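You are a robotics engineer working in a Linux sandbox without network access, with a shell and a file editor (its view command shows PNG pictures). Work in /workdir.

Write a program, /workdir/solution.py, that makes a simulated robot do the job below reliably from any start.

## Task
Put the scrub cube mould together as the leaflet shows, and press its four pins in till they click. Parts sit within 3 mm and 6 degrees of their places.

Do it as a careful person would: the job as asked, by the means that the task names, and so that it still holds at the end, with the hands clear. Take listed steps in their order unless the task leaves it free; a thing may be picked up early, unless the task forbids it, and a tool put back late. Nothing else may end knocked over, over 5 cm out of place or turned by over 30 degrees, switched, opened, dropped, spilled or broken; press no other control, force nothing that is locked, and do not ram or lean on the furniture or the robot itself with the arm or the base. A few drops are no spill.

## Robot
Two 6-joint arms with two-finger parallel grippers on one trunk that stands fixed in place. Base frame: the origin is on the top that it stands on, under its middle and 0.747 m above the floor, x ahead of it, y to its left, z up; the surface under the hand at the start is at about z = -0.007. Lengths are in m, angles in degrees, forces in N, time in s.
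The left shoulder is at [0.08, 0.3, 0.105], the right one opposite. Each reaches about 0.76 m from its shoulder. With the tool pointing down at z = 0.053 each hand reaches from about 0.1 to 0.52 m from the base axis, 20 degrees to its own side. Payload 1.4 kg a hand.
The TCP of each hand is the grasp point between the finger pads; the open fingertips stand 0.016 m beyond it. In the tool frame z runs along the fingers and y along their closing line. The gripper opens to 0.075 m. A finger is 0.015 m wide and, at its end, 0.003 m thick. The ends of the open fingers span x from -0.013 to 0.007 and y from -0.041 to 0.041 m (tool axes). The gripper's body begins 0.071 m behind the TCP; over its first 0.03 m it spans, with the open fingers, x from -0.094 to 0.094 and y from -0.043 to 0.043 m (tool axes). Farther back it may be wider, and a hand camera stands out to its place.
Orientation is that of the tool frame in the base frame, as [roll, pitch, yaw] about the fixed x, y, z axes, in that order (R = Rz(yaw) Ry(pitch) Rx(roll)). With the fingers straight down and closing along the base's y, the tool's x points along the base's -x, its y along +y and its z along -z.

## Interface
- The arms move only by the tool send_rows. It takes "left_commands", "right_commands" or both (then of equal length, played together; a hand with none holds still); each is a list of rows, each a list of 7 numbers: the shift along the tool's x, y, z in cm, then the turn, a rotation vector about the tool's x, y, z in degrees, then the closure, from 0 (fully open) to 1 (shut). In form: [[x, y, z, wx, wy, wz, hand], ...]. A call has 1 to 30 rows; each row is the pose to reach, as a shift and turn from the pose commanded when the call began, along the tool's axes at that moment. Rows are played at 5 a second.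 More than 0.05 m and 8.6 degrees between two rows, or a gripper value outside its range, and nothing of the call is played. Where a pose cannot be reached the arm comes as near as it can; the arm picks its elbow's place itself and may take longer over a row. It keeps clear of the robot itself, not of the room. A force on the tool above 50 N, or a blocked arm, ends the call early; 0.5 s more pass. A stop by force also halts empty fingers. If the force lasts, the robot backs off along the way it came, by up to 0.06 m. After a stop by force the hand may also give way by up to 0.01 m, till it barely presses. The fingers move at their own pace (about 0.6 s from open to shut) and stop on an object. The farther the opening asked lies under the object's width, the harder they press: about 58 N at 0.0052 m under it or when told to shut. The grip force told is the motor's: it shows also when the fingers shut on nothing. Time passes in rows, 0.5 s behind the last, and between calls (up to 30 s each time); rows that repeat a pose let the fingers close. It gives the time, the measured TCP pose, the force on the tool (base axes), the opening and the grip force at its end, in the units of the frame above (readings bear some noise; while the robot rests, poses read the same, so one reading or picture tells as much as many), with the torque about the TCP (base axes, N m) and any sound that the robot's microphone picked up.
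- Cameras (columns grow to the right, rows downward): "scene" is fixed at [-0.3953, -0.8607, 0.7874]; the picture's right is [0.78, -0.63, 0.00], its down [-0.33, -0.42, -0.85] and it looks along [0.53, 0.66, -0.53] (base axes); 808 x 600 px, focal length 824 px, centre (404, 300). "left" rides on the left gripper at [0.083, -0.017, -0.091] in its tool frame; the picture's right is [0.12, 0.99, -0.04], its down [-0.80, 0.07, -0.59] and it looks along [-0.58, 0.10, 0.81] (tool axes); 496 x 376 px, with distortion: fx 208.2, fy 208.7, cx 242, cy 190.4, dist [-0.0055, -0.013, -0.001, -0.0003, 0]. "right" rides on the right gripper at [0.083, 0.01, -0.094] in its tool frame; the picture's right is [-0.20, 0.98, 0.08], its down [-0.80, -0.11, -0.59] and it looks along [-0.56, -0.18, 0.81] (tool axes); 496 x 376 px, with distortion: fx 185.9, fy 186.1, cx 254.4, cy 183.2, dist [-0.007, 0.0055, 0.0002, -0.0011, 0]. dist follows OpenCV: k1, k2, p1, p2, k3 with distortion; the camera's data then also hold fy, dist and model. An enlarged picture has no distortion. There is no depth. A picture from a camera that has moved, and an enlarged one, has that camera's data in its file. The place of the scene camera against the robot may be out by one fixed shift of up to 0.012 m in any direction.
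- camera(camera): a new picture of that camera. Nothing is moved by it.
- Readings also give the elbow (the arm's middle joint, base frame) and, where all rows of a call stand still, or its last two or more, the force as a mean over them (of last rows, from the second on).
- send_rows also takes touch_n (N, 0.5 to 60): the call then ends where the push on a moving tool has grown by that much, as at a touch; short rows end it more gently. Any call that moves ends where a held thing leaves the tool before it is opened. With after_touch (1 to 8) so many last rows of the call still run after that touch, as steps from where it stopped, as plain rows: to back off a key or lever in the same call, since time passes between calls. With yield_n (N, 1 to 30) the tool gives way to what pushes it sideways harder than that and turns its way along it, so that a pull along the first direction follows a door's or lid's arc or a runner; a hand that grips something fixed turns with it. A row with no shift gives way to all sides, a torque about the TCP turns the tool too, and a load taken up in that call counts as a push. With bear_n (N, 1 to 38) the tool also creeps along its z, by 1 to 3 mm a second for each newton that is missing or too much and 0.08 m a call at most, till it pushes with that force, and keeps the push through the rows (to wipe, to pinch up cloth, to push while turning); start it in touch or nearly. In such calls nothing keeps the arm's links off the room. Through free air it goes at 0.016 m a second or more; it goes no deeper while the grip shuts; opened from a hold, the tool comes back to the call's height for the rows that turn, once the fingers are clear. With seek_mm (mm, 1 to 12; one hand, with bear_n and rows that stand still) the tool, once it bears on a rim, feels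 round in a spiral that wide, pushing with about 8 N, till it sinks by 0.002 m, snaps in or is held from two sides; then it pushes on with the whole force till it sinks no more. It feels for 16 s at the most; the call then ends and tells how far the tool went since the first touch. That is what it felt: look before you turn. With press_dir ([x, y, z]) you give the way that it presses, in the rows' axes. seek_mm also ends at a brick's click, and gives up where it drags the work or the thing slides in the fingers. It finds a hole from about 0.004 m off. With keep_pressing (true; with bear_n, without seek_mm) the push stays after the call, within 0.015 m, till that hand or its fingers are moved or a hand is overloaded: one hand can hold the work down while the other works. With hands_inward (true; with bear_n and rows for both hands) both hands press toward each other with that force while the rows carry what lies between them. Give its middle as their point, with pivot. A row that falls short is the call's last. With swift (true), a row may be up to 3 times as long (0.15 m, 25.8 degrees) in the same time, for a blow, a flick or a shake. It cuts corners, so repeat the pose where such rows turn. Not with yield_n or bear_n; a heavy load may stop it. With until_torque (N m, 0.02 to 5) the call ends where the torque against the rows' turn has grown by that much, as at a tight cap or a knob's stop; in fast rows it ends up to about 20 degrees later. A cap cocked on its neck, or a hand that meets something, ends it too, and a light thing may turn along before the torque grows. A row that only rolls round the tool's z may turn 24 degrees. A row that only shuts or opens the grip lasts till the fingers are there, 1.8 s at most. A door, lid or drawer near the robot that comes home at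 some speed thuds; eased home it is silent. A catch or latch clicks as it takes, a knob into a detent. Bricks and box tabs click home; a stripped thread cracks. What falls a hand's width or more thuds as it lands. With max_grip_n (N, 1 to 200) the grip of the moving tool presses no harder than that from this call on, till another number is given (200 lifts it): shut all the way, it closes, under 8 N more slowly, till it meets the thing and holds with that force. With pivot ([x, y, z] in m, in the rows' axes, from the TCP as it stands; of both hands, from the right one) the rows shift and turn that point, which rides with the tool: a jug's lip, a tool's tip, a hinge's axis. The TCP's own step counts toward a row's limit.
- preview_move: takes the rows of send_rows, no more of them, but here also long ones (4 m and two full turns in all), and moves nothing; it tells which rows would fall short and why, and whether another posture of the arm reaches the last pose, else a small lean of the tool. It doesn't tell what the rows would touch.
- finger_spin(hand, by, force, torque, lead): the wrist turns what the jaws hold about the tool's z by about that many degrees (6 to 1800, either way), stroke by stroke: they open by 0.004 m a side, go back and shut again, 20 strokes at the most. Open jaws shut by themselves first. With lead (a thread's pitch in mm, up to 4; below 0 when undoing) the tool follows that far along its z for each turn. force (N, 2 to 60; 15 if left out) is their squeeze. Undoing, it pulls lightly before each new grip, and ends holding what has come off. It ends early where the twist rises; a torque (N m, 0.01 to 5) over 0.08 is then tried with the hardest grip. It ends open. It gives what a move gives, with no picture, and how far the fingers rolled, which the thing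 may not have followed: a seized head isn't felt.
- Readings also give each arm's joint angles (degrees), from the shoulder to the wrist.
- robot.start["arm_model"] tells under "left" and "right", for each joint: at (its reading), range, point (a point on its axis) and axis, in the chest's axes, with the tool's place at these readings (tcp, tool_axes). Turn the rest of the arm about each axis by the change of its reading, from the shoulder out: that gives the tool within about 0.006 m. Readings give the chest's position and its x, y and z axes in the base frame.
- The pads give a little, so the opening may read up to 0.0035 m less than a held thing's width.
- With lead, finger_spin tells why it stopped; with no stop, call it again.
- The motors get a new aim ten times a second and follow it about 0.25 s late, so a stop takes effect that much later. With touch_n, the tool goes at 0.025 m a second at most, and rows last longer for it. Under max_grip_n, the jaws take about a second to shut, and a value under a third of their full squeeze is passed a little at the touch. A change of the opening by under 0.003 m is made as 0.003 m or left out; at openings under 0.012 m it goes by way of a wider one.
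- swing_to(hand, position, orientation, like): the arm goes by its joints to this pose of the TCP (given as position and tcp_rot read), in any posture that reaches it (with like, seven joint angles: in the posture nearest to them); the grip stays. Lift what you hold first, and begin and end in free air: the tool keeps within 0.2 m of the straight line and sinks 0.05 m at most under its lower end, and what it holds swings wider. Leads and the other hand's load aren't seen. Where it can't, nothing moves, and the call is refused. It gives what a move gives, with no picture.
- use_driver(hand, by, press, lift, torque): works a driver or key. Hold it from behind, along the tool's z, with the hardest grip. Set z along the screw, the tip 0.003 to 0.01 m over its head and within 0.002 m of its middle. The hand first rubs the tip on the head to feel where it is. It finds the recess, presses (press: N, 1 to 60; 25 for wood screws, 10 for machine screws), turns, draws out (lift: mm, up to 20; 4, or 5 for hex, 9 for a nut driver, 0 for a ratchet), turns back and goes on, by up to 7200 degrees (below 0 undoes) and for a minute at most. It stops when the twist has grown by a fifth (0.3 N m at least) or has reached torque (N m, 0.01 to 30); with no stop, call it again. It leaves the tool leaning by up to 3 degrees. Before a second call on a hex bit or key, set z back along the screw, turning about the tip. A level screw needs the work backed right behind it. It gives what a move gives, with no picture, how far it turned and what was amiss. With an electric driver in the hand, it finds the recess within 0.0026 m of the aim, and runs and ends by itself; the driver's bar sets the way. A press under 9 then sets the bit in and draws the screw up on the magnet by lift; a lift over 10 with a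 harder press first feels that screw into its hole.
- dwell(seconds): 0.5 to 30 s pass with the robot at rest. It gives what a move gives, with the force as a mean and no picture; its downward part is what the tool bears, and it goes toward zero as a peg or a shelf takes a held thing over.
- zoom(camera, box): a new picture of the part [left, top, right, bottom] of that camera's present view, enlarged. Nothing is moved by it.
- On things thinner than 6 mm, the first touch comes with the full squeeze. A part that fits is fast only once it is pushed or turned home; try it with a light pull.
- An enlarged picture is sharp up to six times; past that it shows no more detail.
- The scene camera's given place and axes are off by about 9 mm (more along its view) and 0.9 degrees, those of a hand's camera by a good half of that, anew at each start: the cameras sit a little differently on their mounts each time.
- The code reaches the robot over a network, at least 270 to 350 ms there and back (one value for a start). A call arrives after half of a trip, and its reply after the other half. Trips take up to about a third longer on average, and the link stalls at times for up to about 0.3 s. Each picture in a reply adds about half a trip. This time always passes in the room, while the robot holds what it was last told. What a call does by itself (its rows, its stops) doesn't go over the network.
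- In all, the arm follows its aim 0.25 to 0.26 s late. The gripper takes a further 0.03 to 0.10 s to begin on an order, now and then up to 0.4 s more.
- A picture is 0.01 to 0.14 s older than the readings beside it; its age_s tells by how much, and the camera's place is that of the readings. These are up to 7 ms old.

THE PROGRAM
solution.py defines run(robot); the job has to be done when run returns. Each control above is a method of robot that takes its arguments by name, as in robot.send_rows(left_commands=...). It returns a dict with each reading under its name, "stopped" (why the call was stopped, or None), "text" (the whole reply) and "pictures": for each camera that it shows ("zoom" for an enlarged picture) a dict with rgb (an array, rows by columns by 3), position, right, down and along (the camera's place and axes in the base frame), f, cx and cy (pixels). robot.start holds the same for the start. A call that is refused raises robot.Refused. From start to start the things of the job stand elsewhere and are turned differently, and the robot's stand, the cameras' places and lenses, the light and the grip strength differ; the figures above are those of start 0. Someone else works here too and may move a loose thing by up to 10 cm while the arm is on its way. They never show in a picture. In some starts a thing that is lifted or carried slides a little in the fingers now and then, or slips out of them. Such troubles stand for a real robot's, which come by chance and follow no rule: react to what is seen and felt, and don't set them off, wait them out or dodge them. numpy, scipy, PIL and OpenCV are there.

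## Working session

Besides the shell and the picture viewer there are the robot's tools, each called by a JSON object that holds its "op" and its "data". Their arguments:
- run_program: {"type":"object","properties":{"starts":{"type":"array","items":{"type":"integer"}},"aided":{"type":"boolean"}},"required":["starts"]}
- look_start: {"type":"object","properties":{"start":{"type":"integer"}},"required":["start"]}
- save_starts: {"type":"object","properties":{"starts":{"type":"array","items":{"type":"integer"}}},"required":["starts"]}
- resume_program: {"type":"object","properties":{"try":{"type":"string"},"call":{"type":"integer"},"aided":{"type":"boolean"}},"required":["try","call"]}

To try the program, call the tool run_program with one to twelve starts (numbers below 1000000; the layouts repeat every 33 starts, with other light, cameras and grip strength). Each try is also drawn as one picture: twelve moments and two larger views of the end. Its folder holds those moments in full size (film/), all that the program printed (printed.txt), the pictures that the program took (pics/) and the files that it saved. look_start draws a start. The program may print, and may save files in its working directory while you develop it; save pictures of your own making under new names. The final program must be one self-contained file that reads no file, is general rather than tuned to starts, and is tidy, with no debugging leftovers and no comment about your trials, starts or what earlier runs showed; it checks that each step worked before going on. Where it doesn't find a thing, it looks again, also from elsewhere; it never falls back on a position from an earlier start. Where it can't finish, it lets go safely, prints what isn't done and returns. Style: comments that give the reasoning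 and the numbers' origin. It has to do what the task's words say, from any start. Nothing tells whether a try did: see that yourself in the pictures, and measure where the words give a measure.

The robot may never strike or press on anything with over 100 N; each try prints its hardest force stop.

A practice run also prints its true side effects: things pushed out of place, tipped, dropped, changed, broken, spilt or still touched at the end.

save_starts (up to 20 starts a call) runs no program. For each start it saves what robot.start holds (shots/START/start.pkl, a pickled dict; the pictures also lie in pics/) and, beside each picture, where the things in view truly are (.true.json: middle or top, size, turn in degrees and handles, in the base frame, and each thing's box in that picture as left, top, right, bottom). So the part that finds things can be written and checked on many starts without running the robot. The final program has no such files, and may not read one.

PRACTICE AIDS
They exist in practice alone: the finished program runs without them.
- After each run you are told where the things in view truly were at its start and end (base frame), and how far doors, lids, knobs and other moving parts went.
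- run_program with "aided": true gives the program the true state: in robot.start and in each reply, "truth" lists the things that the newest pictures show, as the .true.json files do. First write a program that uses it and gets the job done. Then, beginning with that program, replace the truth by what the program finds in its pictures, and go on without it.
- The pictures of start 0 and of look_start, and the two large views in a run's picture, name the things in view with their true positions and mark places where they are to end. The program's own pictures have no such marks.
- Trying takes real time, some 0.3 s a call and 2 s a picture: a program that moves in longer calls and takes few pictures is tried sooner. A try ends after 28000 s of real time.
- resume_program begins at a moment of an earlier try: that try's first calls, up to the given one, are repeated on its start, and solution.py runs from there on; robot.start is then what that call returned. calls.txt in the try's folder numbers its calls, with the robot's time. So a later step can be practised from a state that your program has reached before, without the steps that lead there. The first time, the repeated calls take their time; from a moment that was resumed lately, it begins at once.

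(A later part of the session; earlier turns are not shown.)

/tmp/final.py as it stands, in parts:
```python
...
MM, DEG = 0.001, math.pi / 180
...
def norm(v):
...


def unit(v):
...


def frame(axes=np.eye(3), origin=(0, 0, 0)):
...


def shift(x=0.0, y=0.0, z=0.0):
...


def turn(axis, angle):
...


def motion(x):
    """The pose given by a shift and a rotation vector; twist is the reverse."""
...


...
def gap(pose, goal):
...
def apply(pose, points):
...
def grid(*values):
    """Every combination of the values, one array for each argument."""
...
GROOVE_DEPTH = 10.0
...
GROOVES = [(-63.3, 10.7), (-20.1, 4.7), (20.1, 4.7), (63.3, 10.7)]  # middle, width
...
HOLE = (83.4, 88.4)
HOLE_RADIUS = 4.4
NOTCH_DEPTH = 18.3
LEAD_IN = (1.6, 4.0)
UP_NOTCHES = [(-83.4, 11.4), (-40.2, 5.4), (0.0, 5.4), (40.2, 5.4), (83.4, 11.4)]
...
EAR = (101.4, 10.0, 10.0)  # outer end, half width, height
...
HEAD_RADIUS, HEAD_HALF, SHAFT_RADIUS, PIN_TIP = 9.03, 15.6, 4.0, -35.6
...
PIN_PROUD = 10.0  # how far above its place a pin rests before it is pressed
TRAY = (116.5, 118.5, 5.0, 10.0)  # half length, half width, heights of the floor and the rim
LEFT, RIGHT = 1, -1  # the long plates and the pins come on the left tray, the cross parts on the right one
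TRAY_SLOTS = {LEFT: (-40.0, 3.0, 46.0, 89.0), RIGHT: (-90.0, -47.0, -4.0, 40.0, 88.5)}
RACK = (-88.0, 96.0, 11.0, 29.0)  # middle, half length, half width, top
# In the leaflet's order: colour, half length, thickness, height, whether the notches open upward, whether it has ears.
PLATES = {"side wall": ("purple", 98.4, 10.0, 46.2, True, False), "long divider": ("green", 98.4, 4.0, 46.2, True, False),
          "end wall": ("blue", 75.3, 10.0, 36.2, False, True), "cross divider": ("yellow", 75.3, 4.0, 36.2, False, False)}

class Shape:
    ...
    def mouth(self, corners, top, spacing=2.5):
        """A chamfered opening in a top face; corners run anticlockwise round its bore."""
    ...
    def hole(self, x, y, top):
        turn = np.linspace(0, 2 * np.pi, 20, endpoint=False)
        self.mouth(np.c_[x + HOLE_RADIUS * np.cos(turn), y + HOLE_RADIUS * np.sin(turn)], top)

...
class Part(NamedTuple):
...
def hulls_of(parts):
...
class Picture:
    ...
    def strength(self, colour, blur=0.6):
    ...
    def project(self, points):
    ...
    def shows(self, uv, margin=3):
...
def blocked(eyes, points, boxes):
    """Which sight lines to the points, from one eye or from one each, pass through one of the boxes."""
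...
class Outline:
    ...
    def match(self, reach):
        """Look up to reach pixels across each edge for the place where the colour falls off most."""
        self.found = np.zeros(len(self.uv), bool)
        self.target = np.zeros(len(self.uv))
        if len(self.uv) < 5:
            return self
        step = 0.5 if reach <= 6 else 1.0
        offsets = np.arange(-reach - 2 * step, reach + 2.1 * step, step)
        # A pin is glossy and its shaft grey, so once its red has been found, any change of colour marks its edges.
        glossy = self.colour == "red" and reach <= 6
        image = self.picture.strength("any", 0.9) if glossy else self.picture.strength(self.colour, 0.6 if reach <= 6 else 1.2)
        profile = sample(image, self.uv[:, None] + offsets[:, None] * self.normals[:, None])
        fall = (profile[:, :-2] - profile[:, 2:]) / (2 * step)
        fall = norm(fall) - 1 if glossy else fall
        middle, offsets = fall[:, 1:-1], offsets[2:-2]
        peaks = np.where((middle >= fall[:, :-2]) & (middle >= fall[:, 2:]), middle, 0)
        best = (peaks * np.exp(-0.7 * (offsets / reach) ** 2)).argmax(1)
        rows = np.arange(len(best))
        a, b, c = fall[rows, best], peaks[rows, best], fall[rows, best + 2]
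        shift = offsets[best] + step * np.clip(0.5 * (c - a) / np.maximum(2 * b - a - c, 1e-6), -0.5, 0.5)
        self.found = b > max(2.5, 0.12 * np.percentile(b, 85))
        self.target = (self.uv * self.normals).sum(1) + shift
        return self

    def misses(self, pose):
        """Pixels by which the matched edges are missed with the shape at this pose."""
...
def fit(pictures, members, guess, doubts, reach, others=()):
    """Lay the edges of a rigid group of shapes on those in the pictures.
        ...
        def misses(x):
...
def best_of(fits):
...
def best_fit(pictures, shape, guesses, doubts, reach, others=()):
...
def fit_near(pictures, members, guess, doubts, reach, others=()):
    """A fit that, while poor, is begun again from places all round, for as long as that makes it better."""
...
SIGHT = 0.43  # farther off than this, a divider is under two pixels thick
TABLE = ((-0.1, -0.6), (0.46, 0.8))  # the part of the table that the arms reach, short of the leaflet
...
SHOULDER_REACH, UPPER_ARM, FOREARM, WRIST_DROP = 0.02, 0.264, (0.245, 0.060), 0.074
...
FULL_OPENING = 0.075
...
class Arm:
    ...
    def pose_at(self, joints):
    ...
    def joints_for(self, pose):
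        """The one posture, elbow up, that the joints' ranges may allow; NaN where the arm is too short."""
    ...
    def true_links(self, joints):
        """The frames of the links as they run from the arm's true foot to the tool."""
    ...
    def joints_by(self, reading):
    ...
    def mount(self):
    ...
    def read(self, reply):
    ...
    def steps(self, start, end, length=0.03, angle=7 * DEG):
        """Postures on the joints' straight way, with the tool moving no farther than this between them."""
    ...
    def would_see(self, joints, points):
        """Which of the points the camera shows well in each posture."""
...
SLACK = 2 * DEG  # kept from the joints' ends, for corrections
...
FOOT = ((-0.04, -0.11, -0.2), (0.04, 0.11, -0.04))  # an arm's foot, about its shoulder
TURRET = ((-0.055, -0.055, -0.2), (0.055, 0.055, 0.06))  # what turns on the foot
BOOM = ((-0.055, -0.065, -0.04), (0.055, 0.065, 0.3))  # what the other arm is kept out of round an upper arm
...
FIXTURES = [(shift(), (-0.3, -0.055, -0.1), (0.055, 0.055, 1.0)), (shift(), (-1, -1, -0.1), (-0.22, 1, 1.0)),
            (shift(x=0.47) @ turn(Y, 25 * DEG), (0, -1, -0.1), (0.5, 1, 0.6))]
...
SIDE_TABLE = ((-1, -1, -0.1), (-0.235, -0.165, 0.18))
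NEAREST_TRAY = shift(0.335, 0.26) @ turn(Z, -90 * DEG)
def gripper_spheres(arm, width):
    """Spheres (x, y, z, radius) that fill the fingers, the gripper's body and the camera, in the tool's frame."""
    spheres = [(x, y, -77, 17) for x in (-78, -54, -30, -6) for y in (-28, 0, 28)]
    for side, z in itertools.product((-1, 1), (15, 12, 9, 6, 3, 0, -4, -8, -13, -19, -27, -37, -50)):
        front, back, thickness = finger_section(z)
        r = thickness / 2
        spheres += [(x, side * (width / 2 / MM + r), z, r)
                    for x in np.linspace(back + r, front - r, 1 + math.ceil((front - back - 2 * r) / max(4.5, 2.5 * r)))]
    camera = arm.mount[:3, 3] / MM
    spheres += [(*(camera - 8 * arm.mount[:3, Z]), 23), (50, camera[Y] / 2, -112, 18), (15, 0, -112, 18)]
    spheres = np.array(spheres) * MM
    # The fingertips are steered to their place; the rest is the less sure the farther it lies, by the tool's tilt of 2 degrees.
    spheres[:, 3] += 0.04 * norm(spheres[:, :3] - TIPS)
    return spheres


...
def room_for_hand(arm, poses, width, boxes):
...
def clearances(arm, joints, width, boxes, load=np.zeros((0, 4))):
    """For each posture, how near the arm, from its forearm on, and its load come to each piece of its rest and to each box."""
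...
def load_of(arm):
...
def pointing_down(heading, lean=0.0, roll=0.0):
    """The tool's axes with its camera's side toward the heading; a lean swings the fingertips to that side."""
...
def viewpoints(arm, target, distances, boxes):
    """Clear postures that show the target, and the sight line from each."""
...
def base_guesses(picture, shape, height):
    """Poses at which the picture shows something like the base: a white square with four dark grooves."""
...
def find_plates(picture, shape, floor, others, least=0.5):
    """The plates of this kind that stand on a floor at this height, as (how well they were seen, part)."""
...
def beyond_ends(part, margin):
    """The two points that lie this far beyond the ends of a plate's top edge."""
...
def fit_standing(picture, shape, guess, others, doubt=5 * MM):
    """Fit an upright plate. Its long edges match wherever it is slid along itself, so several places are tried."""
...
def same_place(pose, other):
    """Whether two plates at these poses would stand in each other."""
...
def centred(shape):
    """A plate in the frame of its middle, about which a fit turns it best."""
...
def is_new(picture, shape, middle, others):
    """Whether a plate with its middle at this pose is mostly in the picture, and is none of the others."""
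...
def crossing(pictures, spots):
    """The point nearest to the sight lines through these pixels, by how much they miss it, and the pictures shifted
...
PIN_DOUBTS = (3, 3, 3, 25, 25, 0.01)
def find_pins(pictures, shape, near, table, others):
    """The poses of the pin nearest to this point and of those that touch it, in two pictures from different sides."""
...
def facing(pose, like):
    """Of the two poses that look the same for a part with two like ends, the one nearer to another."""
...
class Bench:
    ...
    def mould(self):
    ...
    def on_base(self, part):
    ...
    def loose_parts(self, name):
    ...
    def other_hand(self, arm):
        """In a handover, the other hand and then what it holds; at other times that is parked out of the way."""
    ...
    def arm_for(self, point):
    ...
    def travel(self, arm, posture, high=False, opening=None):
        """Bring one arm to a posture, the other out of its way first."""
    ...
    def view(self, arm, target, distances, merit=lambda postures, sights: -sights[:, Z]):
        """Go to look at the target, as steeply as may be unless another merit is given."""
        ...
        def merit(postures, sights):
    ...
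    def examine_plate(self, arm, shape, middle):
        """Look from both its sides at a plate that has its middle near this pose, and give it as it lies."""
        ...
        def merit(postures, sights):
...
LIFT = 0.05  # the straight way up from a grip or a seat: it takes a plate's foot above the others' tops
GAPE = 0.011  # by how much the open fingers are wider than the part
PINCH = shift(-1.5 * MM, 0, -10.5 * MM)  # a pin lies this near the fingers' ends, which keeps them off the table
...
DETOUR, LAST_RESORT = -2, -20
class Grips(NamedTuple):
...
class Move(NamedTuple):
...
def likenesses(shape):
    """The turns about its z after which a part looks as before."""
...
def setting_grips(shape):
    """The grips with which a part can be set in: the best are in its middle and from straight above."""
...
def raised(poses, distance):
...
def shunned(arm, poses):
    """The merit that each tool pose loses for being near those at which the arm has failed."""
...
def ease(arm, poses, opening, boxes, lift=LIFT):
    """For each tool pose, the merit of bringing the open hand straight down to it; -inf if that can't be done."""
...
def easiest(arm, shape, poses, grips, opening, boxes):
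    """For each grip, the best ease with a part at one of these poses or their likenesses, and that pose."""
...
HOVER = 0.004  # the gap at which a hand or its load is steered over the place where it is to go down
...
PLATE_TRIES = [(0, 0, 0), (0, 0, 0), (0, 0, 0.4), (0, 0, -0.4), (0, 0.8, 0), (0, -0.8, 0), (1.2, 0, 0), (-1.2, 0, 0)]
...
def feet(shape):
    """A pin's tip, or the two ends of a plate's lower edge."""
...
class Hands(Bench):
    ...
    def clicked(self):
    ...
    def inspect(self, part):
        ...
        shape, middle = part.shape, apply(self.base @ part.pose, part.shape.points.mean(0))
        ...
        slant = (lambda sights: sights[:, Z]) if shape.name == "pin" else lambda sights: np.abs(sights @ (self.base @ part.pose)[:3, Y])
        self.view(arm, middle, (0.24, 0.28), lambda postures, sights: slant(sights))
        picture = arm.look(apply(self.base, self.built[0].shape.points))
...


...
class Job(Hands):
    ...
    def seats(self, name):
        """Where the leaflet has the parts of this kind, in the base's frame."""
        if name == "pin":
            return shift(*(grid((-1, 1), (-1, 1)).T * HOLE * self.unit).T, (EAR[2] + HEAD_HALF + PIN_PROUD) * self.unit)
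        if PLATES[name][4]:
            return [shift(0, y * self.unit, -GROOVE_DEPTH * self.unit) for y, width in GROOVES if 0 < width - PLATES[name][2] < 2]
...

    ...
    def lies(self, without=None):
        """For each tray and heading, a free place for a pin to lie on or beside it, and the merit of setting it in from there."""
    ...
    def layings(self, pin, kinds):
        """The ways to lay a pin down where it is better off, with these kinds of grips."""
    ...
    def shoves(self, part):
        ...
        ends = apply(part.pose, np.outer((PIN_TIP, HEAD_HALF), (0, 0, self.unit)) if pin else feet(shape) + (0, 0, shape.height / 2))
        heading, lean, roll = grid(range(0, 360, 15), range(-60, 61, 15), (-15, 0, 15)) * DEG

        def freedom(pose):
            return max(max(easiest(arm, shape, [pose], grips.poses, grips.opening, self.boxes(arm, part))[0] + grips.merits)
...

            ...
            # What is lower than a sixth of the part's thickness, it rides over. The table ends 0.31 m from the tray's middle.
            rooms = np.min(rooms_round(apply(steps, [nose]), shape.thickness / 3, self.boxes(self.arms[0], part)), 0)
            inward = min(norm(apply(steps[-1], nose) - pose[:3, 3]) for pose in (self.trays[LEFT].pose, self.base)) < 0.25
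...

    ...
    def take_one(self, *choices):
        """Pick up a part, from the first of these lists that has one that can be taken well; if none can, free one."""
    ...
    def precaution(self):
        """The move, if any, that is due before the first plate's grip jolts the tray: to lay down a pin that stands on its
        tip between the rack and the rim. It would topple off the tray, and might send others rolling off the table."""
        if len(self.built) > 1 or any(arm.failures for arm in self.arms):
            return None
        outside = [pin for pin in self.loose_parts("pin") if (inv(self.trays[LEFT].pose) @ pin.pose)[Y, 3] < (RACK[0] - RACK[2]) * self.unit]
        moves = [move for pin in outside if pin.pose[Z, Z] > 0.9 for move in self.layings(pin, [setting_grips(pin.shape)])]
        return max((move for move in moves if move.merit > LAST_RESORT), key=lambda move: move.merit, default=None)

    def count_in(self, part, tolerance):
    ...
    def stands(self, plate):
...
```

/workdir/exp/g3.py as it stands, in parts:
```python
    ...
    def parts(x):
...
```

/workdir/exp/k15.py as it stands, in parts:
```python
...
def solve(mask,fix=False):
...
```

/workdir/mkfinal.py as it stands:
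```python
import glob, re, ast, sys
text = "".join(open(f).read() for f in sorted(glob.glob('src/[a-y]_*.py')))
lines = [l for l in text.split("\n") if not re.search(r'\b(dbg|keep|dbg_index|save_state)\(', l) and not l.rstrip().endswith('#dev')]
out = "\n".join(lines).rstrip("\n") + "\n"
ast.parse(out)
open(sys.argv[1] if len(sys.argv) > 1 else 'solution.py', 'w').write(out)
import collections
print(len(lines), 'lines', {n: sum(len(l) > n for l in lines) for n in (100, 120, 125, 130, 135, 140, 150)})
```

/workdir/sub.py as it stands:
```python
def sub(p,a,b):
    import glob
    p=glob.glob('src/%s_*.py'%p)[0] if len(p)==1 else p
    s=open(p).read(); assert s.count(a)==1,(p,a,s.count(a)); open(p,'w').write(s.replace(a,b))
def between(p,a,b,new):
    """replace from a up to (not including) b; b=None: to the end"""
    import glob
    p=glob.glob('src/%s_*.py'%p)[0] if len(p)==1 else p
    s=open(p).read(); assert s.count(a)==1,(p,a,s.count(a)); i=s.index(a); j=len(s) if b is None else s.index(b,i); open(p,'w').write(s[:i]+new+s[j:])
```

```bash
cd /workdir && cp /tmp/final.py /tmp/final_before.py && cat > /tmp/wrap.txt <<'EOF'
@b:30
PLATES = {"side wall": Plate("purple", 98.4, 10.0, 46.2, notches_up=True, ears=False),
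          "long divider": Plate("green", 98.4, 4.0, 46.2, notches_up=True, ears=False),
@b:31
          "end wall": Plate("blue", 75.3, 10.0, 36.2, notches_up=False, ears=True),
          "cross divider": Plate("yellow", 75.3, 4.0, 36.2, notches_up=False, ears=False)}
@b:75
        columns = np.reshape(self.rows, (-1, 6, 3)).swapaxes(0, 1)
        self.points, self.along, self.n1, self.n2, self.into1, self.into2 = columns
@b:103
        outline += [(a - LEAD_IN[0], 0), (a, LEAD_IN[1]), (a, NOTCH_DEPTH),
                    (b, NOTCH_DEPTH), (b, LEAD_IN[1]), (b + LEAD_IN[0], 0)]
@b:151
    shape.hulls = [*shape.boxes, [(-a, -b, 0), (a, b, floor)],
                   [(-a, -b, 0), (a, 4 - b, rim)], [(-a, b - 4, 0), (a, b, rim)],
@c:100
            local = inv(other_pose)
            index = index[~blocked(apply(local, picture.pose[:3, 3]), apply(local, points[index]), boxes)]
@c:104
        along, into = (picture.project(points + MM * way[index] @ pose[:3, :3].T) - self.uv
                       for way in (shape.along, into))
@c:118
        colour, blur = ("any", 0.9) if glossy else (self.colour, 0.6 if reach <= 6 else 1.2)
        image = self.picture.strength(colour, blur)
@c:168
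    expected = max(20, sum(len(outline.uv) for outline, _ in outlines))
    return guess @ motion(x), np.sum(1 / (1 + (misses(x) / 1.4) ** 4)) / expected
@c:213
        lens = np.array([[picture.f, 0, picture.centre[0]], [0, picture.f, picture.centre[1]], [0, 0, 1]])
        to_pixels = lens @ to_camera
@d:21
# N m for each radian that a joint lags its command, measured by pressing.
STIFFNESS = np.array([80, 80, 80, 10, 10, 10])
@d:66
        rise = np.arctan2(up - UPPER_ARM * np.cos(upper), out - UPPER_ARM * np.sin(upper))
        fore = math.atan2(FOREARM[1], FOREARM[0]) - rise
@d:75
        """How far the wrist is from the shoulder's upright axis. Close to it, the readings are over 10 mm out."""
@d:127
        # Close to the robot itself this is refused; the reading at the stop has to do till the arm is in the open.
@d:186
        """Lower the command slowly to this far under the goal's height, keeping the side steps of earlier nudges."""
@d:191
        """Command the soft joints so far beyond this pose that the tool's point presses down with each force."""
@d:254
    back = np.interp(z, (-63, -52, -10, 16), (-88, -88, -27, -4))
    return 7.0, back, np.interp(z, (-63, -53, -11, 16), (24, 24, 7.7, 3))
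@e:31
                    for x in np.linspace(back + r, front - r, count)]
@e:35
    # The fingertips are steered to their place; as the tool may tilt by 2 degrees, what lies farther off is less sure.
@e:60
        distances = norm(np.maximum(beyond, 0)) + np.minimum(np.max([*beyond.T], 0), 0)
        np.minimum.at(rooms[-1], near[:-1], distances - radii[near])
@e:70
    """For each posture, how near the forearm, the hand and its load come to each other piece of the arm and box."""
@e:124
        back = frame(origin=-arm.mount[:3, 3] - np.outer(distance, sight))
        poses = shift(*target) @ pointing_down(heading, lean, roll) @ back
@f:87
    """Whether a plate at this pose shows its colour: that is over 0.23 of its brightness, and under 0.14 of wood's."""
@f:98
        known = any(same_place(guess, part.pose) for _, part in found)
        if norm(top[:3, 3] - picture.pose[:3, 3]) < SIGHT and not known:
@f:99
            rest = [part for part in others if not same_place(guess, part.pose)]
            pose, share = fit_standing(picture, shape, guess, rest)
@f:118
        # Found edge points speak for a place, missed ones against it; where both ends are hidden, the guess decides.
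@f:155
    fits.sort(key=lambda result: -result[1])
    return [pose for pose, share in fits if share > 0.5 and is_new(picture, shape, pose, others)]
@f:164
        spots = [picture.project(seen[:3, 3]) for picture, seen in zip(pictures, alone)]
        point, miss, shifted = crossing(pictures, spots)
@f:173
    # Green and blue are under 0.4 of the red on a pin, crimson or orange, and over 0.65 on wood; this parts at 0.5.
@f:188
    eyes = sum(a @ picture.pose[:3, 3] for a, picture in zip(across, pictures))
    point = np.linalg.solve(sum(across) + 1e-9 * np.eye(3), eyes)
@f:208
    bearing, out, yaw, tilt = np.c_[[0, 0, 0, 0], grid([0], [0], range(0, 360, 60), [45]),
                                    grid([0], [0], range(0, 180, 30), [90]),
@f:216
        apart = all(norm(pose[:3, 3] - pin[:3, 3]) > 0.9 * shape.thickness for pin in pins)
        if share > 0.2 and red > (0.8 if pins else 0.5) and apart:
@f:225
    alone = [best_of(best_fit([picture], shape, [pose], PIN_DOUBTS, reach, others) for reach in (4, 1.5))[0]
             for picture in pictures]
@g:57
        boxes = [*FIXTURES, (self.tray_homes.get(LEFT, NEAREST_TRAY), *SIDE_TABLE),
                 (arm.foot, *FOOT), (other.foot, *FOOT),
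@g:79
        boxes = self.boxes(arm, high=True) + hulls_of(self.other_hand(arm))
        postures, sights = viewpoints(arm, target, distances, boxes)
@g:81
        merits = merit(postures, sights) - 10 * folded - 0.01 * norm(postures - arm.joints)
        self.travel(arm, postures[merits.argmax()], high=True)
@g:119
                # Sightings can't tell a shift that all readings share; the readings are truest in the first posture.
@g:120
                first_pose = arm.pose_at(arm.joints_by(arm.foot_error @ arm.first_reading))
                change = shift(*gap(first_pose, arm.first_reading)[:3])
@g:144
        """Yield pictures of one part of the table after another, first this side of the base and these points."""
@g:145
        spots = grid(*(np.arange(low, high, 0.015) for low, high in zip(*TABLE)), [self.table]).T
@g:148
        odds = np.exp(-distances / 0.15) * np.where(distances < 0.15, 3, 1)
        odds += sum(3 * np.exp(-norm(spots - hint) / 0.05) for hint in hints)
@g:172
            seen = [sighting for name in wanted
                    for sighting in find_plates(picture, self.shapes[name], floor, self.others())
@g:174
            found.extend((score, part) for score, part in seen
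                         if picture.shows(picture.project(beyond_ends(part, 0.005))).all())
@g:182
                    self.view(arm, ends.mean(0), (0.24, 0.28),
                              lambda postures, sights: arm.would_see(postures, ends).mean(1) - sights[:, Z])
@g:197
                      lambda postures, sights: (np.minimum(sights @ side, 0.4) - sights[:, Z]
                                                + arm.would_see(postures, points).mean(1)))
@g:205
        """Look for plates that lie anyhow, first between their tray and the mould, until this many are known."""
@g:226
        doubts = (15, 15, 1.5, 0.3, 0.3, 5)
        pose, share = fit_near([picture], [Part(tray.shape, np.eye(4))], tray.pose, doubts, 15, others)
@g:239
            bases = base_guesses(picture, self.built[0].shape, self.base[Z, 3])
            guesses = [self.base, *(facing(pose, self.base) for pose in bases)]
@g:254
        hidden = [blocked(apply(inv(pose), eyes), apply(inv(pose), ends), np.array([box]))
                  for pose, *box in self.boxes(arm)]
@g:263
            earlier = [unit(near - picture.pose[:3, 3]) for picture in pictures]
            apart = sum(np.arccos(np.clip(sights @ sight, math.cos(40 * DEG), 1)) for sight in earlier)
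@g:269
        others = [part for part in self.others() if part.shape.name != "pin"]
        for pose in find_pins(pictures, self.shapes["pin"], near, self.table, others):
@h:63
    """The grips that only carry a lying pin: by its head or, where it lies against something, by its shaft or ends."""
@h:66
                 -np.abs(along) / 10 - np.abs(np.abs(lean) - 90) / 20 - 1.5 * back,
                 shape.thickness, shape.thickness + GAPE)
@h:72
    ends = Grips(shift(z=(top + tip) / 2) @ turn(X, np.array([-90, 90]) * DEG) @ PINCH @ back,
                 np.full(2, -7.0), top - tip, top - tip + GAPE)
@h:74
            *(grips._replace(merits=grips.merits - 3, offset=shift(y=side * 3 * MM))
              for grips in (head, shaft) for side in (-1, 1)),
@h:75
            *(shaft._replace(merits=shaft.merits - 3, opening=0.024, offset=turn(Z, side * 30 * DEG))
              for side in (-1, 1))]
@h:81
    along, beyond, heading, lean, roll = grid(places, (-0.35 * shape.thickness / MM, 0, 3), (0, 180),
                                              range(-30, 31, 15), (-15, 0, 15))
@h:96
    """The steepest way up on which the pads slide over what lies between them; straight back if they lie level."""
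@h:108
    alike = 2 + 2 * math.cos(20 * DEG)  # the trace of a pose that is turned by so much
    return sum(12 * ((norm(a[..., :3, 3]) < 0.012) & (np.trace(a, 0, -2, -1) > alike)) for a in apart)
@h:118
    shut = max(opening - GAPE, 0)
    for height, width in ((2.5 * MM, opening), (2.5 * MM, shut), (lift / 4, opening), (lift, opening)):
@h:119
        postures = arm.joints_for(raised(poses[good], height))
        room[good] = np.minimum(room[good], clearances(arm, postures, width, boxes).min(1))
@h:125
    near_limit = np.minimum(slack / DEG - 8, 0) / 3
    return np.where(good, cramp + near_limit + stretch - 5 * askew - shunned(arm, poses), -np.inf)
@i:79
        rooms = room_for_hand(arm, raised(tool, heights), 0, hulls_of([part]))
        over = heights[rooms < HOVER + 2 * MM].max(initial=0.012)
@i:110
        # A plate that is snatched into line flings the light tray about; a pin must be caught before it topples.
@i:181
        doubts = (2, 0.3, 2, 0.2, 3 if shape.name == "pin" else 1, 0.3)
        pose, share = fit([picture], members, arm.pose, doubts, reach, self.mould())
@i:183
        slips = sorted(grid((0, -4, 4, -8, 8), (0, -4, 4, 8, 12), (0, -8, 8, -16, 16)).T, key=norm)
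        for k, (x, z, angle) in enumerate(slips):
@i:223
            depth = GROOVE_DEPTH * self.unit if PLATES[shape.name][4] else shape.height
            tries, play = PLATE_TRIES, 1 * MM
@i:226
            """The tool's pose with the part in its seat. Both are seen from one place, so its errors drop out."""
@i:253
            entered = proud < min(0.6 * depth, 0.012) and off < np.interp(proud, (0, 3 * MM), (7.5 * MM, 4.5 * MM))
            if entered or self.clicked():
@i:278
        grips, boxes = inv(arm.hold)[None], self.boxes(arm)
        eases, poses = zip(*(easiest(arm, arm.held, [goal], grips, arm.width + GAPE, boxes) for goal in goals))
@i:279
        merits = np.ravel(eases) + merits
        return merits.max(), poses[merits.argmax()][0]
@i:284
        x, y, yaw, roll = grid(np.arange(0.13, 0.35, 0.05), np.arange(-0.45, 0.46, 0.075),
                               range(0, 180, 45), (-90, 0, 90))
@i:310
        """Push down on this point of the mould with the shut fingertips, with this force at most, till it clicks."""
@i:315
            # A push is commanded centimetres beyond the pose, and is refused if the hand would meet the arm there.
@i:351

        def slant(postures, sights):
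            return sights[:, Z] if shape.name == "pin" else np.abs(sights @ (self.base @ part.pose)[:3, Y])

@j:21
            return [shift(0, y * self.unit, -GROOVE_DEPTH * self.unit) for y in fitting(GROOVES)]
@j:22
        return [shift(x=x * self.unit) @ turn(Z, 90 * DEG) for x in fitting(UP_NOTCHES)]
@j:50
                    grip = spin @ grips.poses[usable[k]]
                    best[i] = Move(merits.max(), arm, parts[p], grip, grips, ends[k] @ inv(spin))
@j:54
        """For each tray and heading, a free place for a pin to lie, and the merit of setting it in from there."""
@j:59
            lanes = np.add(TRAY_SLOTS[side][-4:-1], 22)
            x, y, yaw = grid((-178 * side, -81, 0, 81), lanes, np.arange(0, 360, 15) * DEG)
@j:61
            places = self.unit * np.array([x, y, TRAY[2] * on_tray + HEAD_RADIUS])
            lies.append(tray.pose @ shift(*places) @ turn(Z, yaw))
@j:82
        return [move._replace(merit=move.merit + merits[i] + DETOUR)
                for grips in kinds for i, move in self.moves([pin], lies, grips).items()]
@j:90
            boxes = self.boxes(other, part)
            puts = [setting.merits + easiest(other, shape, [seat], setting.poses, setting.opening, boxes)[0]
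                    for seat in seats]
@j:100
        axis = np.outer((PIN_TIP, HEAD_HALF), (0, 0, self.unit)) if pin else feet(shape) + (0, 0, shape.height / 2)
        ends, tray = apply(part.pose, axis), self.trays[LEFT].pose
@j:104
            return max(max(easiest(arm, shape, [pose], grips.poses, grips.opening, boxes[arm])[0] + grips.merits)
@j:111
            # The part rides over what is lower than a sixth of its thickness.
@j:113
            # A pin may roll on, and the table ends 0.31 m from the tray's middle; a push also drags the tray a little.
            inward = min(norm(apply(steps[-1], nose) - pose[:3, 3]) for pose in (tray, self.base)) < 0.25
@j:114
            dragged = gap(self.tray_homes[LEFT], tray)[:3] @ way
            if rooms.min() < min(rooms[0], 0) - MM or pin and not inward or dragged > 0.02:
@j:120
                merits = ease(arm, steps[::3, None] @ tools, 0, boxes[arm]).min(0) - np.abs(lean) / (20 * DEG)
@j:126
        """How best to pick up one of these like parts, to set it in or else to grip it anew; None if it can't be."""
@j:133
            eases = [easiest(arm, shape, [seat], grips.poses, grips.opening, self.boxes(arm))[0] for arm in self.arms]
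            return np.sort(eases)[:, -5].max()  # the fifth best, as a lying pin doesn't allow every grip
@j:136
            # The seat that is hardest to serve gets the first choice of the parts. Lying pins have to come at a slant.
@j:168
            fallen = [part for part in parts if self.on_base(part) or name in PLATES and not self.stands(part)]
            self.take_one(fallen, parts)
@j:171
        """The move, if any, that is due before the first plate's grip jolts the tray: to lay down a pin that stands on
@j:175
        to_tray, rack = inv(self.trays[LEFT].pose), (RACK[0] - RACK[2]) * self.unit
        pins = [pin for pin in self.loose_parts("pin") if (to_tray @ pin.pose)[Y, 3] < rack and pin.pose[Z, Z] > 0.9]
@j:176
        moves = [move for pin in pins for move in self.layings(pin, [setting_grips(pin.shape)])]
@j:180
        """Whether this is a pin in its hole. If so it counts as set in: pulling at it might lift the mould."""
@j:200
        best_of_lean = np.where(leans[:, None] == leans, puts[:, None], -np.inf).max(-1)
        chosen = np.isfinite(puts) & (puts >= best_of_lean)
@j:201
        x, y, z, yaw, tilt = grid(np.arange(0.2, 0.41, 0.05), np.arange(-0.2, 0.21, 0.05), (0.1, 0.12),
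                                  range(0, 360, 15), (-25, 0, 25))
@j:205
        slack = np.minimum(giver.slack(postures), giver.slack(giver.joints_for(raised(tools, LIFT))))
        good, boxes = np.flatnonzero(slack > 4 * SLACK), self.boxes(giver, high=True)
@j:206
        good = good[clearances(giver, postures[good], FULL_OPENING, boxes, load_of(giver)).min(1) > 0.01]
@j:207
        hands = plates[good, None] @ (likenesses(shape)[:, None] @ grips.poses)[chosen]
        takes = ease(taker, hands, grips.opening, self.boxes(taker))
@j:286
                    middle = part.pose @ inv(centred(part.shape).pose)
                    part = self.examine_plate(self.arm_for(part.pose[:3, 3]), part.shape, middle)
EOF
cat > /tmp/e3.py <<'EOF'
import sys,re,glob,collections; sys.path.insert(0,'/workdir')
from sub import *
ed=collections.defaultdict(dict)
for blk in open('/tmp/wrap.txt').read()[:-1].join(['\n','']).split('\n@')[1:]:
    head,_,body=blk.partition('\n'); f,n=head.split(':'); ed[f][int(n)]=body
for f,e in ed.items():
    p=glob.glob('src/%s_*.py'%f)[0]; L=open(p).read().split('\n')
    for n,b in e.items():
        assert len(L[n-1])>120,(f,n); L[n-1]=b
    open(p,'w').write('\n'.join(L))
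sub('b',"# In the leaflet's order: colour, half length, thickness, height, whether the notches open upward, whether it has ears.\n",'''

class Plate(NamedTuple):
    colour: str
    half_length: float
    thickness: float
    height: float
    notches_up: bool  # such plates stand in the grooves; the others go across them
    ears: bool


# In the leaflet's order; the pins come last.
''')
sub('e','''        r = thickness / 2
        spheres += [(x, side * (width / 2 / MM + r), z, r)
                    for x in np.linspace(back + r, front - r, count)]''','''        r = thickness / 2
        count = 1 + math.ceil((front - back - 2 * r) / max(4.5, 2.5 * r))
        spheres += [(x, side * (width / 2 / MM + r), z, r) for x in np.linspace(back + r, front - r, count)]''')
sub('i','lambda postures, sights: slant(sights))','slant)')
sub('j','''        if name == "pin":
            return shift(*(grid((-1, 1), (-1, 1)).T * HOLE * self.unit).T, (EAR[2] + HEAD_HALF + PIN_PROUD) * self.unit)
''','''
        def fitting(slots):
            return [middle for middle, width in slots if 0 < width - PLATES[name].thickness < 2]

        if name == "pin":
            holes = grid((-1, 1), (-1, 1)).T * HOLE * self.unit
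            return shift(*holes.T, (EAR[2] + HEAD_HALF + PIN_PROUD) * self.unit)
''')
sub('j','''        heading, lean, roll = grid(range(0, 360, 15), range(-60, 61, 15), (-15, 0, 15)) * DEG
''','''        heading, lean, roll = grid(range(0, 360, 15), range(-60, 61, 15), (-15, 0, 15)) * DEG
        boxes = {arm: self.boxes(arm, part) for arm in self.arms}
''')
sub('j','shape.thickness / 3, self.boxes(self.arms[0], part)), 0)','shape.thickness / 3, boxes[self.arms[0]]), 0)')
sub('j','''        tip between the rack and the rim. It would topple off the tray, and might send others rolling off the table."""''','''        its tip between the rack and the rim. It would topple off the tray, and might send others off the table."""''')
for p in glob.glob('src/[a-y]_*.py'):
    s=open(p).read(); open(p,'w').write(re.sub(r'(PLATES\[[a-z.]+\])\[4\]',r'\1.notches_up',s))
EOF
python3 /tmp/e3.py; python3 mkfinal.py /tmp/final.py; grep -nE '^.{121,}$' /tmp/final.py; grep -n "PLATES\[[a-z.]*\]\[" /tmp/final.py
cat > lint.py <<'EOF'
import ast,sys,builtins,symtable,re
src=open(sys.argv[1]).read(); tree=ast.parse(src)
top=symtable.symtable(src,'f','exec'); G={s.get_name() for s in top.get_symbols() if s.is_assigned() or s.is_imported()}
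def walk(t):
    for s in t.get_symbols():
        n=s.get_name()
        if s.is_global() and s.is_referenced() and n not in G and not hasattr(builtins,n): print('undefined',t.get_name(),n)
        if t.get_type()=='function' and s.is_local() and n in G: print('shadows',t.get_name(),t.get_lineno(),n)
    for c in t.get_children(): walk(c)
walk(top)
for f in ast.walk(tree):
    if isinstance(f,ast.FunctionDef):
        loads={n.id for n in ast.walk(f) if isinstance(n,ast.Name) and isinstance(n.ctx,ast.Load)}
        st={n.id for n in ast.walk(f) if isinstance(n,ast.Name) and isinstance(n.ctx,ast.Store)}|{a.arg for a in f.args.args}
        if st-loads-{'_','self'}: print('unused',f.name,st-loads-{'_','self'})
loads={n.id for n in ast.walk(tree) if isinstance(n,ast.Name) and isinstance(n.ctx,ast.Load)}|{n.attr for n in ast.walk(tree) if isinstance(n,ast.Attribute) and isinstance(n.ctx,ast.Load)}
print('unused globals',G-loads)
print('unused attrs/methods',({n.attr for n in ast.walk(tree) if isinstance(n,ast.Attribute) and isinstance(n.ctx,ast.Store)}|{n.name for n in ast.walk(tree) if isinstance(n,ast.FunctionDef)})-loads)
EOF
python3 lint.py /tmp/final.py
```

```text
2359 lines {100: 320, 120: 0, 125: 0, 130: 0, 135: 0, 140: 0, 150: 0}
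shadows shift 44 z
shadows prism 155 z
shadows hole 175 turn
shadows plate_shape 201 z
shadows pin_shape 231 z
shadows tray_shape 249 z
shadows match 400 shift
shadows finger_section 768 z
shadows gripper_pieces 774 z
shadows gripper_spheres 804 z
shadows unspun 1156 z
shadows see_held 1780 z
shadows offer 2180 z
unused merit {'postures'}
unused slant {'postures'}
unused globals {'run'}
unused attrs/methods {'run'}
```

```bash
cd /workdir && cat > /tmp/e4.py <<'EOF'
import sys; sys.path.insert(0,'/workdir')
from sub import *
sub('b','''        turn = np.linspace(0, 2 * np.pi, 20, endpoint=False)
        self.mouth(np.c_[x + HOLE_RADIUS * np.cos(turn), y + HOLE_RADIUS * np.sin(turn)], top)''','''        angles = np.linspace(0, 2 * np.pi, 20, endpoint=False)
        self.mouth(np.c_[x + HOLE_RADIUS * np.cos(angles), y + HOLE_RADIUS * np.sin(angles)], top)''')
sub('c','        shift = offsets[best] + step','        peak = offsets[best] + step')
sub('c','.sum(1) + shift\n','.sum(1) + peak\n')
sub('g','''                 (arm.foot, *FOOT), (other.foot, *FOOT),
                 (other.foot, *TURRET), (other.true_links(other.joints)[1], *BOOM),''','''                 (arm.foot, *FOOT), (other.foot, *FOOT), (other.foot, *TURRET),
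                 (other.true_links(other.joints)[1], *BOOM),''')
EOF
python3 /tmp/e4.py; python3 mkfinal.py /tmp/final.py; head -20 exp/p1.py; head -30 dev.py; (python3 exp/fake.py 14 1 > /tmp/old.txt 2>&1); ./build.sh src/[a-y]_*.py; python3 exp/fake.py 14 1 > /tmp/new.txt 2>&1; diff /tmp/old.txt /tmp/new.txt; tail -3 /tmp/new.txt | cut -c1-200
```

```text
2359 lines {100: 320, 120: 0, 125: 0, 130: 0, 135: 0, 140: 0, 150: 0}
import sys,time; sys.path.insert(0,'.')
from dev import *
from tab import things
S=loadsrc(); DEG=S.DEG
class RB:
    def __init__(s,n): s.start=pickle.load(open(f'shots/{n}/start.pkl','rb'))
def world(n,cls=None):
    T=things(n); job=(cls or S.Bench)(RB(n))
    job.n=n; g=lambda k:[t for t in T if t['name']==k]
    tr=g('mould side tray')[0]; sc=g('side wall')[0]['size'][0]/.1968
    job.unit=sc/1000; job.table=tr['foot_top_z'][0]
    b=g('mould base'); xy,yaw=(b[0]['centre'][:2],b[0]['yaw']) if b else ((.305,tr['centre'][1]-.254),-92)
    job.base=S.shift(*xy,job.table+.018*sc)@S.turn(2,yaw*DEG)
    job.shapes={"pin":S.pin_shape(sc),**{k:S.plate_shape(k,sc) for k in S.PLATES}}
    job.built=[S.Part(S.base_shape(sc),np.eye(4))]
    job.loose=[S.Part(job.shapes[k],S.shift(*t['centre'][:2],t['foot_top_z'][0])@S.turn(2,t['yaw']*DEG)) for k in S.PLATES for t in g(k)]
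    job.trays={s:S.Part(S.tray_shape(sc,s),S.shift(*t['centre'][:2],job.table)@S.turn(2,t['yaw']*DEG)) for s,k in((1,'mould side tray'),(-1,'mould end tray')) for t in g(k)}; job.tray_homes={s:p.pose.copy() for s,p in job.trays.items()}
    return job,g
def seats(job,name):
    if name=='pin': return list(S.shift(*(S.grid((-1,1),(-1,1)).T*S.HOLE*job.unit).T,(26+8)*job.unit))
import sys,json,pickle,glob,cv2,numpy as np
sys.path.insert(0,'src')
from mont import mont
np.set_printoptions(precision=4,suppress=True,linewidth=200)
def loadpic(path):
    d=json.load(open(path+'.json')); d={k:(np.array(v) if isinstance(v,list) else v) for k,v in d.items()}
    d['rgb']=cv2.imread(path+'.png')[:,:,::-1].copy(); return d
def rundir(n):
    return glob.glob('runs/%03d_*'%int(n))[0] if str(n).isdigit() else n
def loadlog(n):
    return pickle.load(open(rundir(n)+'/log.pkl','rb'))
def dec(p):
    p=dict(p); p['rgb']=cv2.imdecode(np.frombuffer(p['rgb'],np.uint8),1)[:,:,::-1].copy(); return p
def getpic(log,i):
    return dec(list(log[i][2]['pictures'].values())[0])
def loadsrc(*names):
    import types
    m=types.ModuleType('sol'); m.dbg=lambda *a:print(*a); m.notes=[]; m.keep=lambda n,**k:m.notes.append((0,n,k)); m.dbg_index=lambda:0
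    for f in names or sorted(glob.glob('src/[a-y]_*.py')):
        exec(compile(open(f).read(),f,'exec'),m.__dict__)
    return m
def drawol(im,o,k=1):
    for uv,f in zip(o.uv,getattr(o,'found',np.ones(len(o.uv),bool))):
        cv2.circle(im,tuple(np.int32(((uv+0.5)*k-0.5)*16)),10,(0,255,0) if f else (0,0,255),-1,cv2.LINE_AA,4)
def bgr(p,k=1):
    return cv2.resize(np.clip(p.rgb,0,255).astype(np.uint8)[:,:,::-1],None,fx=k,fy=k,interpolation=cv2.INTER_CUBIC)
class Replay:
    """a fake robot that hands out logged pictures"""
    def __init__(s,log):
        s.log=log; s.start=dict(log[0][2]); s.start['pictures']={k:dec(v) for k,v in s.start['pictures'].items()}
    self.mishaps = Setback, robot.Refused, ValueError
                            ^^^^^^^^^^^^^
AttributeError: 'RB' object has no attribute 'Refused'
```

```bash
cd /workdir && cat exp/h5.py; cat exp/h2.py | head -30; cat mkresume.py; grep -l "OFFER" runs/03[0-2]_*/printed.txt runs/02[5-9]_*/printed.txt | tail; grep -n "fallen" runs/03[12]_*/printed.txt | cut -c1-140 | head
```

```text
"""best move for the loose pins at a call"""
import sys,time; sys.path.insert(0,'.'); sys.path.insert(0,'exp')
from h2 import *
for arg in sys.argv[1:]:
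    run,call=arg.split(':'); log,notes=loadlog('runs/'+run); job=jobat(log,notes,int(call))
    t0=time.time()
    for it in range(8):
        if not job.loose_parts('pin'): break
        m=job.best_move(job.loose_parts('pin'))
        if m is None: print('none'); break
        print(arg,m.arm.hand,'%.1f'%m.merit,m.part.pose[:3,3]/MM,'->',m.goal[:3,3]/MM,m.goal[:3,2],'lean %.0f'%np.degrees(np.arccos(-m.grip[2,2])),'%.0fs'%(time.time()-t0))
        job.forget(m.part)
        if m.goal[2,2]>.9: job.built.append(S.Part(m.part.shape,S.inv(job.base)@m.goal@S.shift(z=-.01)))
        else: job.loose.append(S.Part(m.part.shape,S.unspun(m.goal)))
        m.arm.reading=m.arm.reading_for(m.arm.joints_for(S.raised(m.goal@m.grip,.05))); m.arm.partner.reading=m.arm.partner.reading_for(S.PARKED)
"""which sphere is nearest to which box at a call"""
import sys; sys.path.insert(0,'.')
from dev import *
S=loadsrc(); MM=S.MM; np.set_printoptions(precision=1,suppress=True)
def jobat(log,notes,call):
    st=[n for j,m,n in notes if m=='state' and j<=call][-1]
    job=S.Job(Replay(log)); job.__dict__.update(st['job']); sc=job.unit/MM
    job.shapes={'pin':S.pin_shape(sc),**{n:S.plate_shape(n,sc) for n in S.PLATES}}; sh=dict(job.shapes,base=S.base_shape(sc))
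    job.trays={s:S.Part(S.tray_shape(sc,s),p) for s,p in ({1:job.tray[0][1]} if getattr(job,'tray',0) else job.trays).items()}; job.tray_homes={s:(job.tray_homes[s] if np.ndim(job.tray_homes.get(s))==2 else p.pose.copy()) for s,p in job.trays.items()}
    for k in('built','loose','taken'): setattr(job,k,[S.Part(sh[n],p) for n,p in getattr(job,k)])
    j=call
    while 'left_position' not in log[j][2]: j-=1
    for a,d in zip(job.arms,st['arms']):
        a.__dict__.update(d); a.held=a.held and sh[a.held]; a.read(log[j][2])
    return job
if __name__=='__main__':
  for arg in sys.argv[1:]:
    run,call,h=arg.split(':'); log,notes=loadlog('runs/'+run); job=jobat(log,notes,int(call)); a=job.arms[h=='r']
    c,r=S.arm_spheres(a,a.true_links(a.joints[None]),a.width,np.zeros((0,4))); c=c[0]; out=[]
    for bi,(pose,lo,hi) in enumerate(job.boxes(a)):
        loc=S.apply(S.inv(pose),c); be=np.maximum(lo-loc,loc-hi); d=S.norm(np.maximum(be,0))+np.minimum(be.max(1),0)-r; d[:5]=1; k=d.argmin()
        out.append((d[k],lo,hi,S.apply(S.inv(a.pose),c[k])))
    print(arg,'force',a.force,'table',job.table/MM,'joints',a.joints/S.DEG)
    for d,lo,hi,p in sorted(out,key=lambda o:o[0])[:4]: print('  %.1f'%(d/MM),np.array(lo)/MM,np.array(hi)/MM,'tool',p/MM)
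"""usage: mkresume.py rundir call -> prints python that defines restore(robot)"""
import sys,pickle,base64
from dev import *
log,notes=loadlog(sys.argv[1]); call=int(sys.argv[2])
st=[k for i,n,k in notes if n=='state' and i==call][-1]
start=st.get('start') or {k:v for k,v in log[0][2].items() if k!='truth'}
start=dict(start); start['pictures']={k:{a:b for a,b in v.items() if a!='rgb'} for k,v in start['pictures'].items()}
print('''

def restore(robot):
    import base64, pickle, types
    start, st = pickle.loads(base64.b64decode(%r))
    for v in start['pictures'].values(): v['rgb'] = np.zeros((376, 496, 3), np.uint8)
    job = Job(types.SimpleNamespace(start=start))
    sc = st['job']['unit'] / MM
    job.shapes = {"pin": pin_shape(sc), **{n: plate_shape(n, sc) for n in PLATES}}
    sh = dict(job.shapes, base=base_shape(sc))
    for k, v in st['job'].items(): setattr(job, k, [Part(sh[n], p) for n, p in v] if k in ("built", "loose", "taken") else {s: Part(tray_shape(sc, s), p) for s, p in v.items()} if k == "trays" else v)
    if st["job"].get("tray"): job.trays, job.tray_homes = {1: Part(tray_shape(sc, 1), st["job"]["tray"][0][1])}, {1: job.tray_home}
    job.tray_homes = {s: h if np.ndim(h) == 2 else frame(job.trays[s].pose[:3, :3], h) for s, h in job.tray_homes.items()}
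    for a, d in zip(job.arms, st['arms']):
        a.__dict__.update(d); a.robot = robot; a.held = sh.get(a.held)
    if st.get('move'): job.move = Move(0, None, Part(sh[st['move'][0]], st['move'][1]), None, None, st['move'][2])
    return job
''' % base64.b64encode(pickle.dumps((start,st))))
runs/025_start11/printed.txt
runs/025_start16/printed.txt
runs/025_start21/printed.txt
```

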